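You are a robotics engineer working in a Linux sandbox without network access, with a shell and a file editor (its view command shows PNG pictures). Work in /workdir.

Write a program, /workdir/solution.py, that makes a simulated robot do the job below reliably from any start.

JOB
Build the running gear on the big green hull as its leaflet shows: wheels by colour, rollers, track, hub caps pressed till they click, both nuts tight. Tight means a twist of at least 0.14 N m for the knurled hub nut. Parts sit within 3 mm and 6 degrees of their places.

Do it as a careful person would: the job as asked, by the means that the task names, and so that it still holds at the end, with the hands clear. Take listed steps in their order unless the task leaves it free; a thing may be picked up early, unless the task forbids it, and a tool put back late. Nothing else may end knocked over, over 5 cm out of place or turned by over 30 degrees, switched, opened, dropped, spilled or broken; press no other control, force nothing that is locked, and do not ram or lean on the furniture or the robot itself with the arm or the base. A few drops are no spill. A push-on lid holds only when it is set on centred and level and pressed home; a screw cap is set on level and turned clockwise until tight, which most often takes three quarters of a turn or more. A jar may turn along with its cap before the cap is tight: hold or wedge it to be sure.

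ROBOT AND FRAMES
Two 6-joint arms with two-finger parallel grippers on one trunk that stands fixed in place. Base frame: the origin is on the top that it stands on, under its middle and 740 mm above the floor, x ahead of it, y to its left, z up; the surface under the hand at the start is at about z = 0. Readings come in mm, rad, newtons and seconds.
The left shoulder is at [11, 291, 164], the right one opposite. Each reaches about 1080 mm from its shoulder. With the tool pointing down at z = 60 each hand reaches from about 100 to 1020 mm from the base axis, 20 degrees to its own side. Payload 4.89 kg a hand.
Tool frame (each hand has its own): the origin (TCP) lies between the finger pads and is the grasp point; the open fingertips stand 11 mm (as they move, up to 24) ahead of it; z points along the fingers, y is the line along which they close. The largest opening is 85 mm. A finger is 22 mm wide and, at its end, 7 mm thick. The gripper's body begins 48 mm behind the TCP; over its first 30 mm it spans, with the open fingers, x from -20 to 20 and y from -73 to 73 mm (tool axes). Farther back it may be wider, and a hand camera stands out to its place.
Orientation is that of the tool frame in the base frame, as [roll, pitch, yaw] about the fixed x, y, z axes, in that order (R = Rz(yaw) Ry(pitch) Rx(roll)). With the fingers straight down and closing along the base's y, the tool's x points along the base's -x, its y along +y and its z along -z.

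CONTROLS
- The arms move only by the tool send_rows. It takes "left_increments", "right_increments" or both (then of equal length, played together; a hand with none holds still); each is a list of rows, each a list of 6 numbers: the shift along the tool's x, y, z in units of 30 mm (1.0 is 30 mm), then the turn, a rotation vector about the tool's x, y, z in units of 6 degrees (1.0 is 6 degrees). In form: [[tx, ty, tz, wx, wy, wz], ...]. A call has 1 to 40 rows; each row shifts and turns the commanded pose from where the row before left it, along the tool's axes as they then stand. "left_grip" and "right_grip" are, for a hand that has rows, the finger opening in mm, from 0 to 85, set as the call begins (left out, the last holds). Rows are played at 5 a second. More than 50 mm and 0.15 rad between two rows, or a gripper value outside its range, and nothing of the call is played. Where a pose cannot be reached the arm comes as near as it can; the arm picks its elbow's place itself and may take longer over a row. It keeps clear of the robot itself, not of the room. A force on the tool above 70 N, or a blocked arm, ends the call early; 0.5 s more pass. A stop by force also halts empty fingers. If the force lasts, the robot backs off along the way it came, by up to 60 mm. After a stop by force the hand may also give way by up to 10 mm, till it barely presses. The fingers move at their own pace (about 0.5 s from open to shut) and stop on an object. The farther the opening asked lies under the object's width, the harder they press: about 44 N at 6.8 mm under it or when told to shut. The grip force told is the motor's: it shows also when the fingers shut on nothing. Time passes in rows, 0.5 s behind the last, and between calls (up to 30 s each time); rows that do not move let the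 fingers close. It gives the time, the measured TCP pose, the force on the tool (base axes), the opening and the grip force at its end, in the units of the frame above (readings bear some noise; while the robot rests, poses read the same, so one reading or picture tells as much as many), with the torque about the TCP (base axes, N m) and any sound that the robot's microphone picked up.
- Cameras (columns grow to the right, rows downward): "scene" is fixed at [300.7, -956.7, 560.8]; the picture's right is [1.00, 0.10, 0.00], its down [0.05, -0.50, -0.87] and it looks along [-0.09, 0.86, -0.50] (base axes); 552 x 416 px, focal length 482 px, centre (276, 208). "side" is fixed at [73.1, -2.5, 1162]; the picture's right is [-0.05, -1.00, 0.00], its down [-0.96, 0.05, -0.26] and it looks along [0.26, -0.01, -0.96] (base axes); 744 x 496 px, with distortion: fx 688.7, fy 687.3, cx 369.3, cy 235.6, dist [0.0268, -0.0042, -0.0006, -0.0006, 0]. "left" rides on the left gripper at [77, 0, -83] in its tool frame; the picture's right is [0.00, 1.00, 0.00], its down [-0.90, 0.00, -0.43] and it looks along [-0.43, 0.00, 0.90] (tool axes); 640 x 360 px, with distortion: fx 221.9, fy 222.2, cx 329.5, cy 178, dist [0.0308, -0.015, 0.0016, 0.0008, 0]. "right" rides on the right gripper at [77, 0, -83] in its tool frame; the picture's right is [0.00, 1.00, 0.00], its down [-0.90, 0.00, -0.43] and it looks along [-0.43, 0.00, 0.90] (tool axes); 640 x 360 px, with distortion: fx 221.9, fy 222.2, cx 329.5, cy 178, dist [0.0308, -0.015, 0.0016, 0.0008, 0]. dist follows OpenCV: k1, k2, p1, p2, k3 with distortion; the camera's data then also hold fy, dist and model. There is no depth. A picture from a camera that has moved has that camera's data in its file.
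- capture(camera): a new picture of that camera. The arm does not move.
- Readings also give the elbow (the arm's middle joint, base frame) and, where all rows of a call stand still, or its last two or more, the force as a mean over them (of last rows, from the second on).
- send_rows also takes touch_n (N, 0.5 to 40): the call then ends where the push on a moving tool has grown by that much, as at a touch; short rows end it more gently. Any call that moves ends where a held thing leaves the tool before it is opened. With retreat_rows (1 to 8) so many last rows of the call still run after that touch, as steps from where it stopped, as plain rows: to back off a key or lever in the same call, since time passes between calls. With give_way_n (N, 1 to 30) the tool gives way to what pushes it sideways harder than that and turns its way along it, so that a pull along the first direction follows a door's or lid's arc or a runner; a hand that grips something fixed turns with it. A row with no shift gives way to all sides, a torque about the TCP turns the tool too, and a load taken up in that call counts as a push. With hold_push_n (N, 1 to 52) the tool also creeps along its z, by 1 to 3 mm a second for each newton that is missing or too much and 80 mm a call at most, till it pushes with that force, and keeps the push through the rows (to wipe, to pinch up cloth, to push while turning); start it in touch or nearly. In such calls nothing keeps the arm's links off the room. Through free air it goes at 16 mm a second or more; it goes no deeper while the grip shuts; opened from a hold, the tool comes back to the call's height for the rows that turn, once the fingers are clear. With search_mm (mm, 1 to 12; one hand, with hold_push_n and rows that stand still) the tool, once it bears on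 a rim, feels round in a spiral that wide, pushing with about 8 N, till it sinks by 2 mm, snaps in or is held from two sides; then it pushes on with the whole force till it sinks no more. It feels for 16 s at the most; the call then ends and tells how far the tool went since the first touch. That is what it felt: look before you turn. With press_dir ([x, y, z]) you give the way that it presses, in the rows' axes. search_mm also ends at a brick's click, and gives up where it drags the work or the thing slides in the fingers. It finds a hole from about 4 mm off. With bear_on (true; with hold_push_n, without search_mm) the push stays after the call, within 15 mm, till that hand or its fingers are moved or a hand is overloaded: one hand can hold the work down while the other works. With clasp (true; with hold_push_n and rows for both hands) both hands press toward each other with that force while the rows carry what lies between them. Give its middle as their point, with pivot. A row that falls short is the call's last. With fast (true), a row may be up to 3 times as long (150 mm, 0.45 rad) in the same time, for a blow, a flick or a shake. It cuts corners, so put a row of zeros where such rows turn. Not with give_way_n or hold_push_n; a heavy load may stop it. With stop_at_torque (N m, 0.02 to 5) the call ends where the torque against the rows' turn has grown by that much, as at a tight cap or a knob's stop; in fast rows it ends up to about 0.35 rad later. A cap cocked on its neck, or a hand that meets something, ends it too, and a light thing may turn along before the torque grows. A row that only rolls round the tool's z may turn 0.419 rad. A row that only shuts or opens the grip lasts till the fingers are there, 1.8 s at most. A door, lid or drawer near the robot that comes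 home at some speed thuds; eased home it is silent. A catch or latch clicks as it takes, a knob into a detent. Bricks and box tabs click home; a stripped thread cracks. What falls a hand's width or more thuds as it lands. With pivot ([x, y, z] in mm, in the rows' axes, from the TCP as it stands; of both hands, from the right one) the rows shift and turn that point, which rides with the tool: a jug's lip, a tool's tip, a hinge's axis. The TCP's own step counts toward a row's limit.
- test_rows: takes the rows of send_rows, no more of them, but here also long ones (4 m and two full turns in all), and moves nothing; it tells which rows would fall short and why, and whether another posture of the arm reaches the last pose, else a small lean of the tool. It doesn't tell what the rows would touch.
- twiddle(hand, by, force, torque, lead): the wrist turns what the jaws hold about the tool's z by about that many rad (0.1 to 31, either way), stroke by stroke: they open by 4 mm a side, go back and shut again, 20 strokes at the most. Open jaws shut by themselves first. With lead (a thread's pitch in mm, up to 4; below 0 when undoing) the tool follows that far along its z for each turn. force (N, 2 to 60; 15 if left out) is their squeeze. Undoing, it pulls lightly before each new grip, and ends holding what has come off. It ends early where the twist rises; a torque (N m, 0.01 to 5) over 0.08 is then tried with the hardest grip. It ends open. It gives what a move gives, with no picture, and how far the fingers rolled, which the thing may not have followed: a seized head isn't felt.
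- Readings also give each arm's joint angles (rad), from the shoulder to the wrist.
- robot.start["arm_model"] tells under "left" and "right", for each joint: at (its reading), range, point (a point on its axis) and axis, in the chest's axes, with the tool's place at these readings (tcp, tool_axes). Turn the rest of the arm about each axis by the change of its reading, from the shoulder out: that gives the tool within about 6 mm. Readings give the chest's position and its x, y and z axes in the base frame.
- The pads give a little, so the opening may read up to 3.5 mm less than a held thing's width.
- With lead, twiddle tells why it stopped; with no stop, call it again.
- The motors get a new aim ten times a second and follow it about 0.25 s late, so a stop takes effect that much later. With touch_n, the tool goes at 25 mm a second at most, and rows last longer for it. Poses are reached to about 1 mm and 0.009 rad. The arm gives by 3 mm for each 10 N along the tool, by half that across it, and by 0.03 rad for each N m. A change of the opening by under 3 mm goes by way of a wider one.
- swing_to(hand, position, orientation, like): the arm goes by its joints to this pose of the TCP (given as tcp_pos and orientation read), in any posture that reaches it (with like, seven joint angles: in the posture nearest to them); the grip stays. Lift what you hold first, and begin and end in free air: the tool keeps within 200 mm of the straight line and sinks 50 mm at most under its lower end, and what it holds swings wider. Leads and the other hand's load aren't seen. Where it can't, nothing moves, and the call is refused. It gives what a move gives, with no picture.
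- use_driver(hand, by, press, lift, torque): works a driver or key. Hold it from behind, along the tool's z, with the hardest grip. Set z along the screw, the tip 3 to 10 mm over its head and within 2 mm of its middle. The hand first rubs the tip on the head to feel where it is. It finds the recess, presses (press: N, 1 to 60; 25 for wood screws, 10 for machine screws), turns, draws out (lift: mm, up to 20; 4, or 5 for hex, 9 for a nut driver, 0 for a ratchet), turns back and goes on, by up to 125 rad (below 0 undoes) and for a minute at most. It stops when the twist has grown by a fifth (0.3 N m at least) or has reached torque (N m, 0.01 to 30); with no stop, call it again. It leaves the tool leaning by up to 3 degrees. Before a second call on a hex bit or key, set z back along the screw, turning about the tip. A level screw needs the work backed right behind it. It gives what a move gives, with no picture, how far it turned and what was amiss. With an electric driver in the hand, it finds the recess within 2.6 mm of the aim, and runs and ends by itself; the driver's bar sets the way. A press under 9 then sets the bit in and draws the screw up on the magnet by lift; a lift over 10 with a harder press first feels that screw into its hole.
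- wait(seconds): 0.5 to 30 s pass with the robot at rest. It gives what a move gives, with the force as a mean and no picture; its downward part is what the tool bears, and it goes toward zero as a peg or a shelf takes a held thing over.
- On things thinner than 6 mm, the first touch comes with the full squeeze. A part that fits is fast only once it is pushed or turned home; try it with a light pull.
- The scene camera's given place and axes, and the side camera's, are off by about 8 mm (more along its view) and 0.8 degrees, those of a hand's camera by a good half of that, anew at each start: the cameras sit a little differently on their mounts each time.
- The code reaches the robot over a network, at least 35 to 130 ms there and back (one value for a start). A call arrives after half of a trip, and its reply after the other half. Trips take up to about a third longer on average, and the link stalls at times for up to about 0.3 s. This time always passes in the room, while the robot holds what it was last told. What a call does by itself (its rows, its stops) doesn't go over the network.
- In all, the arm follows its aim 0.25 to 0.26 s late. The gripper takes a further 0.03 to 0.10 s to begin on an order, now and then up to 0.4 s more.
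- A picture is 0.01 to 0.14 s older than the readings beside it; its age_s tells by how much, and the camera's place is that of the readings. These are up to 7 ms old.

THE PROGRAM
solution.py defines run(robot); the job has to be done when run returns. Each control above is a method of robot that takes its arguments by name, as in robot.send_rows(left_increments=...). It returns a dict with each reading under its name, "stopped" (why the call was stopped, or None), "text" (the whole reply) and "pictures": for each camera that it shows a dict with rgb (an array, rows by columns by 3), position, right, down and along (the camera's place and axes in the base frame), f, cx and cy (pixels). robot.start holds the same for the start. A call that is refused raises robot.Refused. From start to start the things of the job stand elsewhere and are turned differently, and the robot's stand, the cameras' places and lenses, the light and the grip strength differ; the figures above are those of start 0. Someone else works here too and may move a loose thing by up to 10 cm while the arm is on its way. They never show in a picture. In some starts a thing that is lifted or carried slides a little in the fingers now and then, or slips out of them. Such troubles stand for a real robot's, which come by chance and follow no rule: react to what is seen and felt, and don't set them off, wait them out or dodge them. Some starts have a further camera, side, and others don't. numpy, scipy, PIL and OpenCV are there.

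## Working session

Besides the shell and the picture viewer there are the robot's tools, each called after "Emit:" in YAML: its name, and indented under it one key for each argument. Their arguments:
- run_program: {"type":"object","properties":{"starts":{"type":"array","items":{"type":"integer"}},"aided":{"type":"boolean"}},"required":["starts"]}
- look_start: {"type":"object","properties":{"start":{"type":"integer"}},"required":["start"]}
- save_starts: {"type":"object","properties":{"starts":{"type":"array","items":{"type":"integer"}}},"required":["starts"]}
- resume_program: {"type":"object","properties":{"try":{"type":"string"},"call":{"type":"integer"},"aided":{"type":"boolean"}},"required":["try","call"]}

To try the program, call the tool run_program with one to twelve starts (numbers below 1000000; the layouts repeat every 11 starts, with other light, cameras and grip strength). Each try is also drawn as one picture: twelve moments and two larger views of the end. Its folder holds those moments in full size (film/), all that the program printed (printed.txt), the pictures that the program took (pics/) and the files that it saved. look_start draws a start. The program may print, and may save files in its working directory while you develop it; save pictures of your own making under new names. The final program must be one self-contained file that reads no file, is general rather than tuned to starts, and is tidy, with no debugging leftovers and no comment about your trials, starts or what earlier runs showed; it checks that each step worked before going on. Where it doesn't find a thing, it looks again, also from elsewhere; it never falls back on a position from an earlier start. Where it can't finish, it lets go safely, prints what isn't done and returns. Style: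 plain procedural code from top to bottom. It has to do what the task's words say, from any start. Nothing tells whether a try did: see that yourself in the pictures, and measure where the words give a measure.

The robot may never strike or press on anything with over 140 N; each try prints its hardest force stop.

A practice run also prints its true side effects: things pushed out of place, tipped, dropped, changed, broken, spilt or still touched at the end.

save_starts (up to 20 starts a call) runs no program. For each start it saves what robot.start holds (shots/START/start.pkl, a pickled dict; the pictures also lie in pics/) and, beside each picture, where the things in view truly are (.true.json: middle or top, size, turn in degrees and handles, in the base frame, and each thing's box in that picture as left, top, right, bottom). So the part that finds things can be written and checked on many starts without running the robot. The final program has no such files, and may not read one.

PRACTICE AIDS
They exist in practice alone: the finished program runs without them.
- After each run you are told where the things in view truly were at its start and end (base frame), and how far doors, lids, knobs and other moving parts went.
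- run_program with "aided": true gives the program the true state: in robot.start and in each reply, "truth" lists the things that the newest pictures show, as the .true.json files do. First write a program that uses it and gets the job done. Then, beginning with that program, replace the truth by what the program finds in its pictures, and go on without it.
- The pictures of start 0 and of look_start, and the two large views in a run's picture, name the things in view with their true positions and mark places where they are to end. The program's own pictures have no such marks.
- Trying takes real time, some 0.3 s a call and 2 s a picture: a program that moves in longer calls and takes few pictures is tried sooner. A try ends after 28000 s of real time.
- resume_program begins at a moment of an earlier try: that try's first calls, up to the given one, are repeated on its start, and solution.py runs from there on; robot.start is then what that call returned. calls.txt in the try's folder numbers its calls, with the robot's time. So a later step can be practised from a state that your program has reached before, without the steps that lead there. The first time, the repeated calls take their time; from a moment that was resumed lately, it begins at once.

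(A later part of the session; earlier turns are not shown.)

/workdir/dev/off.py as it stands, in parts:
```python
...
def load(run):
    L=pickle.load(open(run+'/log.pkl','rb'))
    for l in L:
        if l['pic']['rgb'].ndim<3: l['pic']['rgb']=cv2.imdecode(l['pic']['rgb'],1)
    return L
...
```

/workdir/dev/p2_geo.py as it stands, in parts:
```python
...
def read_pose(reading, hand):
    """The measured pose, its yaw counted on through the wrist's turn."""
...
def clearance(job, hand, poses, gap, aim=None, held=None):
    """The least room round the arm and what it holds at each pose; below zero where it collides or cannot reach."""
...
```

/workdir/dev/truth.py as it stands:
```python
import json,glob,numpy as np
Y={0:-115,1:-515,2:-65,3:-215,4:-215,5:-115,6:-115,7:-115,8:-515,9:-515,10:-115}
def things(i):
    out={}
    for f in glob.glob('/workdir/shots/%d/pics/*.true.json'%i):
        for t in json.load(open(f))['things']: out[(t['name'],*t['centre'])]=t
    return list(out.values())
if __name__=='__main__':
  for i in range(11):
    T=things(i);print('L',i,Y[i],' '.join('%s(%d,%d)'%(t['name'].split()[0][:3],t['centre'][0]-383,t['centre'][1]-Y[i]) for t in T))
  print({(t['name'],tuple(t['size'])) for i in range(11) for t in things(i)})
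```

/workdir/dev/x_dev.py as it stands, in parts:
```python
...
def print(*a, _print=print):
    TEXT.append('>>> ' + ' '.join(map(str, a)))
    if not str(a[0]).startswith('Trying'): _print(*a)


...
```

```bash
cd /workdir
python3 - <<'E'
import pickle,numpy as np
exec(open('/workdir/dev/off.py').read());np.set_printoptions(precision=1)
for s,ns in ((22,range(509,517)),(23,list(range(168,172))+list(range(548,553)))):
  C=pickle.load(open('runs/013_start%d/calls.pkl'%s,'rb'))
  for n,name,k,r in C:
    if n in ns: print(s,n,len(k.get('right_increments',[])),read_pose(r,'right'),r['right_ft_force'],r['right_finger_gap'],str(r['stopped'])[:80],r.get('heard'))
  L=pickle.load(open('runs/013_start%d/log.pkl'%s,'rb'));print([(i,l['n'],l['tag'][:4]) for i,l in enumerate(L) if l['tag'] in('trouble','search_table','recover')])
  print([(t['kind'],t['at'][:2]-[383,Y[s%11]]) for t in L[-1]['job']['loose']])
E
```

```text
22 509 2 [ 518.  -443.9   26.6    0.2   -0.1   -0.1] [-0.8, 0.5, 0.4] 24.0 None None
22 511 5 [ 518.1 -444.5   85.5   -0.3    0.4    0.2] [-0.8, 0.1, -0.7] 24.0 None None
22 514 40 [399.7  57.3 229.5  11.    0.2   0.1] [-0.8, -0.1, -0.6] 0.0 stopped in row 23 (right hand): the held thing left the tool; the commanded pose thud, thud
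22 516 2 [399.8  57.4 229.5  11.    0.3   0.1] [-0.2, -0.3, 0.1] 45.3 None None
[(63, 331, 'trou'), (64, 334, 'reco'), (65, 335, 'trou'), (66, 337, 'reco'), (67, 338, 'trou'), (68, 340, 'reco'), (94, 515, 'trou'), (95, 517, 'reco'), (102, 575, 'sear'), (103, 576, 'trou'), (104, 578, 'reco'), (105, 579, 'trou'), (106, 581, 'reco'), (107, 582, 'trou'), (108, 584, 'reco')]
[('roller', array([ 165.6, -170.2])), ('nut', array([164.3, 105.1]))]
23 171 24 [ 378.  -364.4  281.4  -30.5    0.3   -0.2] [-0.5, 1.2, 0.4] 0.0 stopped in row 17 (right hand): the held thing left the tool; the commanded pose thud
23 549 9 [ 497.4 -680.9   88.1   30.9  -20.8    3.7] [-0.9, -0.4, -0.1] 34.8 None None
23 551 3 [ 498.5 -681.1   86.4   31.1  -20.4    3.2] [-0.9, -0.1, 0.3] 34.8 None None
23 552 7 [ 505.1 -670.5   48.6   31.   -20.5    3.2] [-0.6, -0.4, -0.2] 34.8 stopped in row 5 (right hand): the force on the tool changed by as much as was a None
[(36, 172, 'trou'), (37, 174, 'reco'), (95, 553, 'trou'), (96, 556, 'reco'), (97, 557, 'trou'), (98, 559, 'reco'), (99, 560, 'trou'), (100, 562, 'reco')]
[('nut', array([ 124.7, -150.3]))]
```

```bash
cd /workdir; wc -l dev/p*.py dev/x_dev.py; cat dev/build.sh; cat dev/p1_head.py dev/p2_geo.py
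```

```text
   84 dev/p1_head.py
  235 dev/p2_geo.py
  455 dev/p3_vis.py
  162 dev/p4_move.py
  585 dev/p5_job.py
   78 dev/x_dev.py
 1599 total
#!/bin/bash
# build.sh dev|final
cd /workdir
if [ "$1" = final ]; then cat dev/p[0-9]_*.py | grep -v '^ *dev(job' > solution.py; else cat dev/p[0-9]_*.py dev/x_dev.py $2 > solution.py; fi
python3 -c "import ast;ast.parse(open('solution.py').read())" && wc -l solution.py
"""Builds the running gear on the big green hull in the order of its leaflet.

Lengths are in mm and angles in degrees.  A pose is [x, y, z, yaw, pitch, roll] of the TCP in the base frame, with
all angles zero when the fingers point down.  The hull's frame lies on the table under the middle of its row of road
axles, with y toward the idler.
"""
import cv2
import numpy as np
from scipy.optimize import least_squares
from scipy.spatial.transform import Rotation

# The kit.  Each shape is a stack of cylinders: (radius, bottom, top).
SHAPES = {'wheel': [(20.3, 0, 1.2), (17.2, 1.2, 17.5)], 'roller': [(8, 0, 19)], 'cap': [(8, 0, 10.5)],
          'nut': [(12, 0, 10)]}
# The rims that a camera sees of each shape: (radius, height, side); side 1 is the far half, -1 the near one, 0 both.
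RIMS = {'wheel': [(20.3, .4, 0), (15.9, 18.5, 1), (3.3, 20, 0)], 'roller': [(8, 0, -1), (7.3, 19, 1), (5.5, 20, 0)],
        'cap': [(8, 0, -1), (8, 9.8, 1)], 'nut': [(11.9, 0, -1), (11.8, 9.8, 1), (3.6, 10, 0)],
        'axle': [(9.2, 148.5, -1), (9.1, 152, 1), (2.2, 179.7, 0)], 'pin': [(5, 148.5, -1), (5, 152, 1), (2.2, 165, 0)]}
SHAPE_OF = {'dark wheel': 'wheel', 'green wheel': 'wheel', 'tan wheel': 'wheel', 'idler': 'wheel',
            'drive wheel': 'wheel', 'roller': 'roller', 'cap': 'cap', 'nut': 'nut', 'track': 'track'}
WIDTH = {'wheel': 34.4, 'roller': 16, 'cap': 16, 'nut': 24, 'track': 66}
FINGERTIP_HEIGHT = {'wheel': 6, 'roller': 6, 'cap': 2.5, 'nut': 2.5, 'track': 5}
ROAD_AXLES = [(0, 51.2 * k) for k in (2.5, 1.5, .5, -.5, -1.5, -2.5)]
END_AXLES = [(22, 173.5), (22, -173.5)]
ROLLER_PINS = [(31, 102), (31, 0), (31, -102)]
TRACK_MIDDLE = (11, 0)
TRACK_INSIDE, TRACK_OUTSIDE, TRACK_HEIGHT = 18.7, 20.5, 16.7
HULL_OUTLINE = np.array([[48.9, 185.8], [24, 187], [0, 177], [-5, 158], [-5, -150], [3, -172], [23, -187],
                         [48.9, -189.7]])
HULL_TOP, COLLAR_TOP, WHEEL_TOP, AXLE_TOP, PIN_TOP = 147, 152, 172, 180, 165

# The leaflet's steps: (part, place on the hull, height of the part's foot when it is home).
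STEPS = ([(kind, axle, COLLAR_TOP) for kind, axle in zip(['dark wheel', 'green wheel', 'tan wheel'] * 2, ROAD_AXLES)]
         + [('idler', END_AXLES[0], COLLAR_TOP), ('drive wheel', END_AXLES[1], COLLAR_TOP)]
         + [('roller', pin, COLLAR_TOP) for pin in ROLLER_PINS]
         + [('track', TRACK_MIDDLE, COLLAR_TOP + 1.5)]
         + [('cap', axle, WHEEL_TOP + .3) for axle in ROAD_AXLES]
         + [('nut', axle, WHEEL_TOP + .3) for axle in END_AXLES])

# Solid blocks round the hull, in its frame: x, y and z ranges, and the backward lean (x per z).
HULL_BLOCKS = np.array([[-8, 49, -190, 187, 0, 150, 0], [-38, 80, -212, 212, 0, 7, 0], [-33, 49, -204, 204, 0, 30, 0],
                        [49, 62, -140, 140, 0, 65, 0]], float)
BENCH_BLOCKS = np.array([
    [151, 362, -225, 225, 108, 122, 0], [155, 362, 198, 211, 0, 110, 0], [155, 362, -211, -198, 0, 110, 0],
    [83, 362, -211, 211, 120, 392, .58], [148, 362, 467, 900, 0, 310, .58], [-43, 110, 488, 900, 0, 8, 0],
    [-35, 102, 500, 880, 0, 75, 0], [-145, -90, 410, 900, 0, 45, 0], [-95, 362, -1400, -550, 0, 175, 0],
    [362, 900, -1400, 1400, 0, 2000, 0], [-900, 900, 1035, 1400, 0, 2000, 0]], float)
TABLE = np.array([[-430, -415], [358, 1035]], float)

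# The robot.
ARM_FOOT = {'right': np.array([60., -420]), 'left': np.array([60., 420])}
OTHER = {'right': 'left', 'left': 'right'}
MIRROR = {'right': 1, 'left': -1}
CAMERA_POST = np.array([[-90, 70, -45, 45, 0, 110, 0], [-250, 30, -25, 25, 0, 1200, 0]], float)
DOWN = np.diag([-1., 1, -1])
CAMERA_PLACE = np.array([77., 0, -83])
CAMERA_AXES = Rotation.from_matrix([[0, -.9028, -.43], [1, 0, 0], [0, -.43, .9028]]).as_matrix()
STILL = [[0.] * 6]

# Where the camera looks from, counted from the hull.
CALIBRATION_POSES = [(30, 60, 270, -75, 0, 0), (40, 0, 280, -35, -10, 0), (40, 0, 270, 0, 0, 25), (70, 0, 330, 0, -25, 0),
                     (40, 0, 270, 0, 0, -25), (40, 0, 280, 35, -10, 0), (30, -60, 270, 75, 0, 0),
                     (60, -135, 220, 0, 10, 0), (60, 0, 220, 0, 10, 0), (60, 135, 220, 0, 10, 0)]
TABLE_POSES = [(30, 250, 330, 0, -20, 0), (30, 320, 300, 0, 10, 0), (-100, 300, 300, 0, 10, 0), (-60, 0, 300, 0, 20, 0),
               (60, -300, 300, 0, 10, 0), (100, -280, 300, 0, -10, 0)]
MORE_TABLE_POSES = [(110, -120, 260, 90, 0, 0), (110, 120, 260, -90, 0, 0), (-150, -150, 220, 60, 20, 0),
                    (-150, 150, 220, 0, 20, 0), (100, 350, 220, 60, -10, 0), (150, -320, 220, 0, -10, 0)]

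# Ways to grip, the easiest first: hand, pitches, rolls, opening beyond the part's width, room that is enough.
GRASP_STYLES = [('right', [0], [0], 18, 8), ('right', range(-20, 31, 10), [0], 14, 7), ('left', [0], [0], 18, 8),
                ('right', range(-40, 71, 10), [0, -12, 12, -24, 24], 11, 6),
                ('left', range(-40, 71, 10), [0, -12, 12, -24, 24], 11, 6)]
HOVER = 60
RELEASE = 8
SLIDE = 10
NUT_YAW = 130
NUT_STARTED = 177.5
NUT_TORQUE = .19


class Trouble(Exception):
    """A step did not go as it should."""


# ---------------------------------------------------------------- geometry

def unit(v):
    return v / np.maximum(np.linalg.norm(v, axis=-1, keepdims=True), 1e-9)


def wrap(degrees):
    return (degrees + 180) % 360 - 180


def all_of(*values):
    """Every combination of the values, one to a row."""
    return np.stack(np.meshgrid(*values, indexing='ij'), -1).reshape(-1, len(values)).astype(float)


def turn(axis, degrees):
    return Rotation.from_euler(axis, degrees, degrees=True).as_matrix()


def tool_axes(poses):
    return turn('ZYX', np.asarray(poses, float)[..., 3:6]) @ DOWN


def to_base(frame, points):
    """Points given in a frame (x, y, yaw) on the table, in the base frame."""
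    points = np.array(points, float)
    points[..., :2] = points[..., :2] @ turn('z', frame[2])[:2, :2].T + frame[:2]
    return points


def to_frame(frame, points):
    points = np.array(points, float)
    points[..., :2] = (points[..., :2] - frame[:2]) @ turn('z', frame[2])[:2, :2]
    return points


def track_line(radius, spacing):
    """Points and directions along the track at this distance from the axles, about the track's middle."""
    corners = np.array([END_AXLES[1], END_AXLES[0], ROAD_AXLES[0], ROAD_AXLES[-1]]) - TRACK_MIDDLE
    angles = np.radians(np.arange(-1e-3, 360, 1.))
    normals = np.c_[np.cos(angles), np.sin(angles)]
    loop = corners[(normals @ corners.T).argmax(1)] + radius * normals
    length = np.r_[0, np.cumsum(np.linalg.norm(np.diff(loop, axis=0), axis=1))]
    at = np.arange(0, length[-1], spacing)
    points, ahead = (np.c_[np.interp(s, length, loop[:, 0]), np.interp(s, length, loop[:, 1]), 0 * s]
                     for s in (at, at + .2))
    return points, unit(ahead - points)


def posts_of(thing):
    """A thing as upright cylinders: x, y, radius, bottom, top."""
    shape, (x, y, z) = SHAPE_OF[thing['kind']], thing['at']
    if shape == 'track':
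        points = to_base(np.array([x, y, thing['yaw']]), track_line(TRACK_OUTSIDE, 5)[0])
        return [[px, py, 2, z, z + TRACK_HEIGHT] for px, py, _ in points]
    return [[x, y, radius, z + low, z + high] for radius, low, high in SHAPES[shape]]


def hull_posts(job):
    """The hull's pins and collars and what is fitted on them."""
    posts = []
    for places, collar, top in ((ROAD_AXLES + END_AXLES, 9, AXLE_TOP), (ROLLER_PINS, 5, PIN_TOP)):
        for x, y in to_base(job['hull'], places):
            posts += [[x, y, 2.5, COLLAR_TOP, top - .5], [x, y, collar, HULL_TOP, COLLAR_TOP]]
    for step in job['fitted']:
        posts += posts_of(at_home(job, step))
    return posts


def at_home(job, step):
    kind, place, height = step
    return dict(kind=kind, at=to_base(job['hull'], [*place, height]), yaw=job['hull'][2])


def block_distance(blocks, points):
    """Signed distance of points to the nearest of the blocks."""
    x, y, z = (points[..., k, None] for k in range(3))
    x = x - blocks[:, 6] * z
    dx = np.maximum(blocks[:, 0] - x, x - blocks[:, 1]) / np.hypot(1, blocks[:, 6])
    dy = np.maximum(blocks[:, 2] - y, y - blocks[:, 3])
    dz = np.maximum(blocks[:, 4] - z, z - blocks[:, 5])
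    outside = np.sqrt(np.maximum(dx, 0) ** 2 + np.maximum(dy, 0) ** 2 + np.maximum(dz, 0) ** 2)
    return (outside + np.minimum(np.maximum(np.maximum(dx, dy), dz), 0)).min(-1)


def furniture_distance(job, points):
    distance = block_distance(CAMERA_POST, points)
    if job['hull'] is not None:
        distance = np.minimum(distance, block_distance(HULL_BLOCKS, to_frame(job['hull'], points)))
        distance = np.minimum(distance, block_distance(BENCH_BLOCKS, to_frame(job['bench'], points)))
    return distance


def post_distance(posts, points):
    across = np.hypot(points[..., 0, None] - posts[:, 0], points[..., 1, None] - posts[:, 1]) - posts[:, 2]
    along = np.maximum(posts[:, 3] - points[..., 2, None], points[..., 2, None] - posts[:, 4])
    return (np.hypot(np.maximum(across, 0), np.maximum(along, 0)) + np.minimum(np.maximum(across, along), 0)).min(-1)


# ---------------------------------------------------------------- the robot's body

def fingertip(gap):
    """How far the fingertips stand ahead of the TCP at this opening."""
    return np.sqrt(57.5 ** 2 - (gap / 2 - 5.5) ** 2) - 33


def gripper_balls(gap):
    """The gripper and its camera as balls in the tool frame: x, y, z, radius."""
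    tip, half = fingertip(gap), gap / 2
    finger = [[x, half + 3.5, tip - back, 3.5] for x in (-8, 0, 8) for back in (3.5, 18, 33)]
    finger += [[x, half + 9.5, tip - back, 4] for x in (-5, 5) for back in (9, 20, 32)]
    for side in (-1, 1):
        finger += list(np.linspace([7 * side, half + 25, tip - 50, 8], [7 * side, 56 + gap / 12, -61 - .3 * gap, 8], 4))
        finger += list(np.linspace([11 * side, half + 8, tip - 44, 8], [11 * side, 13, -78, 8], 3))
    body = [[28 * np.cos(a), 28 * np.sin(a), -110, 10] for a in np.radians(np.arange(0, 360, 45))]
    body += [[0, 0, z, 39] for z in (-135, -165, -195)] + [[0, 0, -68, 19], [48, 0, -117, 8], [63, 0, -110, 8]]
    body += [[81 + x, y, -99 + z, 8] for x, z in ((9, -3), (3, 9), (-9, 3), (-3, -9)) for y in (-6, 6)]
    body += [[-46, y, z, 11] for y in (-9, 9) for z in (-92, -112)]
    return np.vstack([finger, np.array(finger) * [1, -1, 1, 1], body])


def arm_balls(hand, poses):
    """For each pose: the balls of forearm and wrist, those of foot and upper arm, and the reserve of reach."""
    mirror = np.array([1, MIRROR[hand], 1])
    axes, up = tool_axes(poses) * mirror[:, None], np.array([0, 0, 1.])
    foot, along = np.r_[ARM_FOOT['right'], 0], axes[:, :, 2]
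    wrist3 = poses[:, :3] * mirror - 242 * along
    out = wrist3 - foot
    radius = np.hypot(out[:, 0], out[:, 1])
    pan = np.arctan2(out[:, 1], out[:, 0]) - np.arcsin(134 / np.maximum(radius, 134))
    ahead, side = np.c_[np.cos(pan), np.sin(pan), 0 * pan], np.c_[-np.sin(pan), np.cos(pan), 0 * pan]
    link = unit(np.cross(along, side))
    wrist2 = wrist3 - 100 * link
    wrist1, root = wrist2 - 127 * side, foot + 164 * up
    far, high = ((wrist1 - root) * ahead).sum(1), wrist1[:, 2] - 164
    span = np.hypot(far, high)
    lift = np.arctan2(high, far) + np.arccos(np.clip((425 ** 2 - 392 ** 2 + span ** 2) / (850 * span), -1, 1))
    upper = 425 * (np.cos(lift)[:, None] * ahead + np.sin(lift)[:, None] * up)
    shoulder, elbow = root + 138 * side, root + upper + 7 * side
    nominal = np.degrees(pan) - poses[:, 3] * mirror[1]
    spin = np.degrees(np.arctan2((axes[:, :, 0] * np.cross(link, along)).sum(1), -(axes[:, :, 0] * link).sum(1)))
    spin = nominal + wrap(spin - nominal)
    reserve = np.min([radius - 170, 800 - span, span - 150, 170 - abs(spin), 120 - abs(np.degrees(pan)),
                      72 - np.degrees(np.arcsin(abs((along * side).sum(1))))], axis=0)

    def chain(*rods):
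        balls = [np.c_[(a + (b - a) * s) * mirror, np.full(len(poses), r)]
                 for a, b, r, count in rods for s in np.linspace(0, 1, count)]
        return np.stack(balls, 1)

    outer = chain((wrist3 - 28 * along, wrist3, 46, 2), (wrist2 - 28 * link, wrist3 - 40 * link, 46, 3),
                  (wrist1 - 32 * side, wrist2 - 45 * side, 51, 3), (wrist1, elbow, 45, 9))
    inner = chain((foot + 30 * up + 0 * side, foot + 90 * up + 0 * side, 85, 2), (root + 0 * side, shoulder + 15 * side, 64, 4),
                  (shoulder, shoulder + upper, 50, 9), (elbow, shoulder + upper + 15 * side, 62, 3))
    return outer, inner, reserve


def within_reach(points, others, reach):
    """Which points lie this near the box round the others."""
    low, high = others.min(0, initial=np.inf) - reach, others.max(0, initial=-np.inf) + reach
    return ((points > low) & (points < high)).all(-1)


def ball_distance(balls, others):
    """For each pose, the least distance between two sets of balls."""
    a, b = balls[..., :3], others[..., :3]
    square = (a * a).sum(2)[:, :, None] + (b * b).sum(2)[:, None] - 2 * a @ b.transpose(0, 2, 1)
    return (np.sqrt(abs(square)) - balls[:, :, None, 3] - others[:, None, :, 3]).min((1, 2))


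def placed(poses, balls):
    centres = poses[:, None, :3] + np.einsum('kij,nj->kni', tool_axes(poses), balls[:, :3])
    return np.concatenate([centres, np.broadcast_to(balls[:, 3:], centres.shape[:2] + (1,))], 2)


def read_pose(reading, hand):
    """The measured pose, its yaw counted on through the wrist's turn."""
    axes = turn('xyz', np.degrees(reading[hand + '_orientation']))
    yaw, pitch, roll = Rotation.from_matrix(axes @ DOWN).as_euler('ZYX', degrees=True)
    joints = np.degrees(reading[hand + '_joint angles'])
    by_joints = (joints[0] - joints[-1]) * MIRROR[hand]
    return np.r_[reading[hand + '_tcp_pos'], by_joints + wrap(yaw - by_joints), pitch, roll]


def rest_pose(job, hand):
    """Where an arm waits, turned away from the work."""
    if hand == 'right':
        return np.array([330, -720, 420, 0, 0, 0.])
    wall = job['bench'][1] + TABLE[1, 1] if job['hull'] is not None else 520
    return np.array([400, min(wall - 280, 640), 420, 0, 0, 0.])


def load_balls(held):
    """A held thing as balls in the tool frame."""
    posts = np.array(posts_of(dict(kind=held['kind'], at=np.zeros(3), yaw=0)))
    posts = posts[::4] + [0, 0, 7, 0, 0] if held['kind'] == 'track' else posts[-1:]
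    centres = np.c_[posts[:, :2], np.maximum(posts[:, 2], posts[:, 4] / 2)]
    return np.c_[(centres - held['pose'][:3]) @ tool_axes(held['pose']), posts[:, 2]]


def clearance(job, hand, poses, gap, aim=None, held=None):
    """The least room round the arm and what it holds at each pose; below zero where it collides or cannot reach."""
    poses = np.atleast_2d(np.array(poses, float))
    if len(poses) > 200:
        return np.concatenate([clearance(job, hand, half, gap, aim, held) for half in np.array_split(poses, 2)])
    outer, inner, reserve = arm_balls(hand, poses)
    room = np.where(reserve > 0, 99., reserve - 99)
    poses, outer, inner = poses[reserve > 0], outer[reserve > 0], inner[reserve > 0]
    if not len(poses):
        return room
    gripper = placed(poses, gripper_balls(gap))
    bulk = np.concatenate([gripper[:, gripper[0, :, 3] >= 8], outer], 1)
    least = (bulk[..., 2] - bulk[..., 3]).min(1)
    if held:
        gripper = np.concatenate([gripper, placed(poses, load_balls(held))], 1)
    moving = np.concatenate([gripper, outer], 1)
    least = np.minimum(least, (furniture_distance(job, moving[..., :3]) - moving[..., 3]).min(1))
    least = np.minimum(least, ball_distance(moving[:, :-12], inner) - 10)
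    other = read_pose(job['now'], OTHER[hand]) if hand == job['hand'] else rest_pose(job, OTHER[hand])
    other = np.concatenate([placed(other[None], gripper_balls(85)), *arm_balls(OTHER[hand], other[None])[:2]], 1)
    least = np.minimum(least, ball_distance(moving, other) - 20)
    loose = [post for thing in job['loose'] if thing is not aim for post in posts_of(thing)]
    loose += [np.subtract(post, [0, 0, 4, 0, 4]) for post in (posts_of(aim) if aim else []) if post[4] - post[3] > 5]
    for posts in (loose, hull_posts(job) if job['hull'] is not None else []):
        posts = np.reshape(posts, (-1, 5))
        low = gripper[..., 2] - gripper[..., 3] < posts[:, 4].max(initial=-99) + 30
        posts = posts[within_reach(posts[:, :2], gripper[low][:, :2], 70)]
        if len(posts):
            apart = np.full(low.shape, 99.)
            apart[low] = post_distance(posts, gripper[low][:, :3]) - gripper[low][:, 3]
            least = np.minimum(least, apart.min(1))
    room[reserve > 0] = np.minimum(least, 99)
    return room
```

```bash
cd /workdir; cat dev/p4_move.py
```

```text
# ---------------------------------------------------------------- moving

def act(job, control, **arguments):
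    """Calls a control of the robot and keeps what it reads and hears."""
    try:
        job['now'] = getattr(job['robot'], control)(**arguments)
    except job['robot'].Refused as refusal:
        raise Trouble('the robot refused a move (%s)' % refusal)
    job['heard'] += str(job['now'].get('heard') or '')
    return job['now']


def pose_now(job):
    return read_pose(job['now'], job['hand'])


def gap_now(job):
    return min(job['now'][job['hand'] + '_finger_gap'], 85)


def raised(pose, height):
    return pose + [0, 0, height, 0, 0, 0]


def poses_along(hand, corners, stride):
    """Poses from corner to corner; the long legs swing round the arm's foot."""
    poses = [corners[0]]
    for a, b in zip(corners, corners[1:]):
        ends = [complex(*(corner[:2] - ARM_FOOT[hand])) for corner in (a, b)]
        radius, angle, long = np.abs(ends), np.angle(ends), np.linalg.norm(b[:2] - a[:2]) > 200
        across = np.hypot(np.ptp(radius), radius.max() * np.ptp(angle)) if long else np.linalg.norm(b[:2] - a[:2])
        count = max(np.hypot(across, b[2] - a[2]) / stride, abs(b[3:] - a[3:]).sum() / min(7.5, stride / 2), 1)
        count = int(np.ceil(count)) + 1
        leg = np.linspace(a, b, count)
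        if long:
            arc = np.linspace(*radius, count) * np.exp(1j * np.linspace(*angle, count))
            leg[:, :2] = ARM_FOOT[hand] + np.c_[arc.real, arc.imag]
        poses += list(leg[1:])
    return np.array(poses)


def rows_along(poses):
    axes = tool_axes(poses)
    shifts = np.einsum('kji,kj->ki', axes[:-1], np.diff(poses[:, :3], axis=0)) / 30
    turns = Rotation.from_matrix(axes[:-1].transpose(0, 2, 1) @ axes[1:]).as_rotvec(degrees=True) / 6
    return np.c_[shifts, turns].tolist()


def play(job, rows, grip=None, **options):
    """Plays the rows on the working hand.  Returns why they were stopped, or None."""
    if grip is not None:
        options[job['hand'] + '_grip'] = float(np.clip(grip, 0, 85))
    for first in range(0, len(rows), 40):
        if act(job, 'send_rows', **{job['hand'] + '_increments': rows[first:first + 40]}, **options)['stopped']:
            break
    if job['held'] and gap_now(job) < WIDTH[SHAPE_OF[job['held']['kind']]] - 6:
        kind, job['held'] = job['held']['kind'], None
        raise Trouble('the %s slipped out of the fingers' % kind)
    return job['now']['stopped']


def glide(job, goal, stride=30, grip=None, **options):
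    """Moves straight to a pose near by.  Returns why it was stopped, or None."""
    return play(job, rows_along(poses_along(job['hand'], [pose_now(job), goal], stride)) + STILL, grip, **options)


def settle(job, goal, tolerance):
    """Corrects the last millimetres that the arm stands off a pose."""
    for _ in range(4):
        miss = abs(pose_now(job) - goal)
        if np.linalg.norm(miss[:2]) < tolerance and miss[2] < 1.2 and miss[3:].max() < .25:
            break
        play(job, rows_along(poses_along(job['hand'], [pose_now(job), goal], 30)) + STILL * 2)


def set_grip(job, gap):
    play(job, STILL * 2, gap)


def ways(start, goal):
    """The corners of ways from start to goal, the simplest first."""
    yield [start, goal]
    for height in (120, 230, 280, 340, 420, 500):
        up, over = (raised(pose, max(0, height - pose[2])) for pose in (start, goal))
        yield [start, up, over, goal]
        yield [start, up, np.r_[over[:3], up[3:]], over, goal]
        yield [start, up, np.r_[up[:3], over[3:]], over, goal]
    for shift in all_of([0, 25, -25, 50], [-90, 90, -180, 180, 0], [0], [0], [0], [0]):
        low = [pose + shift * (pose[2] < 200) for pose in (start, goal)]
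        up, over = (raised(pose, max(0, 250 - pose[2])) for pose in low)
        yield [start, low[0], up, over, low[1], goal]
    chance = np.random.default_rng(0)
    for _ in range(60):
        height = chance.uniform(240, 520)
        up, over = (raised(pose, max(0, height - pose[2]) * chance.integers(2)) for pose in (start, goal))
        middle = np.r_[(start[:2] + goal[:2]) / 2 + chance.normal(0, 120, 2), height,
                       start[3] + (goal[3] - start[3]) * chance.uniform(), 0, 0]
        yield [start, up, middle, over, goal]


def route(job, goal, gap):
    """The poses of a free way to the goal, or None."""
    hand, start, best = job['hand'], pose_now(job), (20 if job['held'] else 8, None)
    for corners in ways(start, goal):
        poses = poses_along(hand, corners, 16)
        room = clearance(job, hand, poses, gap, held=job['held'])
        if room[-1] < 1:
            return None
        wanted = np.minimum(25, np.minimum(*(min(room[k], 20) + .12 * np.linalg.norm(poses[:, :3] - poses[k, :3], axis=1)
                                             for k in (0, -1))))
        lack = (wanted - room).max() + 99 * (room.min() < min(room[0], 3) - 2)
        if lack < best[0]:
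            poses = poses_along(hand, corners, 40 if lack < 8 else 16)
            if in_reach(job, poses):
                best = (lack, poses)
        if best[0] < 2:
            break
    return best[1]


def in_reach(job, poses):
    """Whether the robot itself finds that it can follow these poses."""
    picks = np.unique(np.linspace(0, len(poses) - 1, min(len(poses), 41)).round().astype(int))
    try:
        reply = job['robot'].test_rows(**{job['hand'] + '_increments': rows_along(poses[picks])})
    except job['robot'].Refused:
        return False
    return 'every row is in reach' in reply['text']


def travel(job, goal, grip=None):
    """Takes the working hand to a pose by a free way.  Returns False where there is none."""
    for _ in range(3):
        poses = route(job, goal, gap_now(job) if grip is None else grip)
        if poses is None:
            return False
        stopped = play(job, rows_along(poses) + STILL, grip)
        if stopped:
            raise Trouble('the arm was stopped on its way: %s' % stopped)
        if 3 < abs(pose_now(job) - goal).max() < 12:
            glide(job, goal)
        if abs(pose_now(job) - goal).max() < 12:
            return True
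    return False


def look(job):
    """A view from the working hand's camera."""
    hand = job['hand']
    picture = job['robot'].capture(camera=hand)['pictures'][hand]
    view = make_view(picture, job['now'], hand, job['mounts'].get(hand, np.zeros(6)))
    if job['held']:
        view['arms'].append(placed(view['pose'][None], load_balls(job['held']) + [0, 0, 0, 5])[0])
    return mounted(view, view['mount'])


def park(job, hand):
    job['hand'], rest = hand, rest_pose(job, hand)
    if abs(pose_now(job) - rest).max() > 30 and not travel(job, rest):
        raise Trouble('the %s arm finds no way out of the work' % hand)
```

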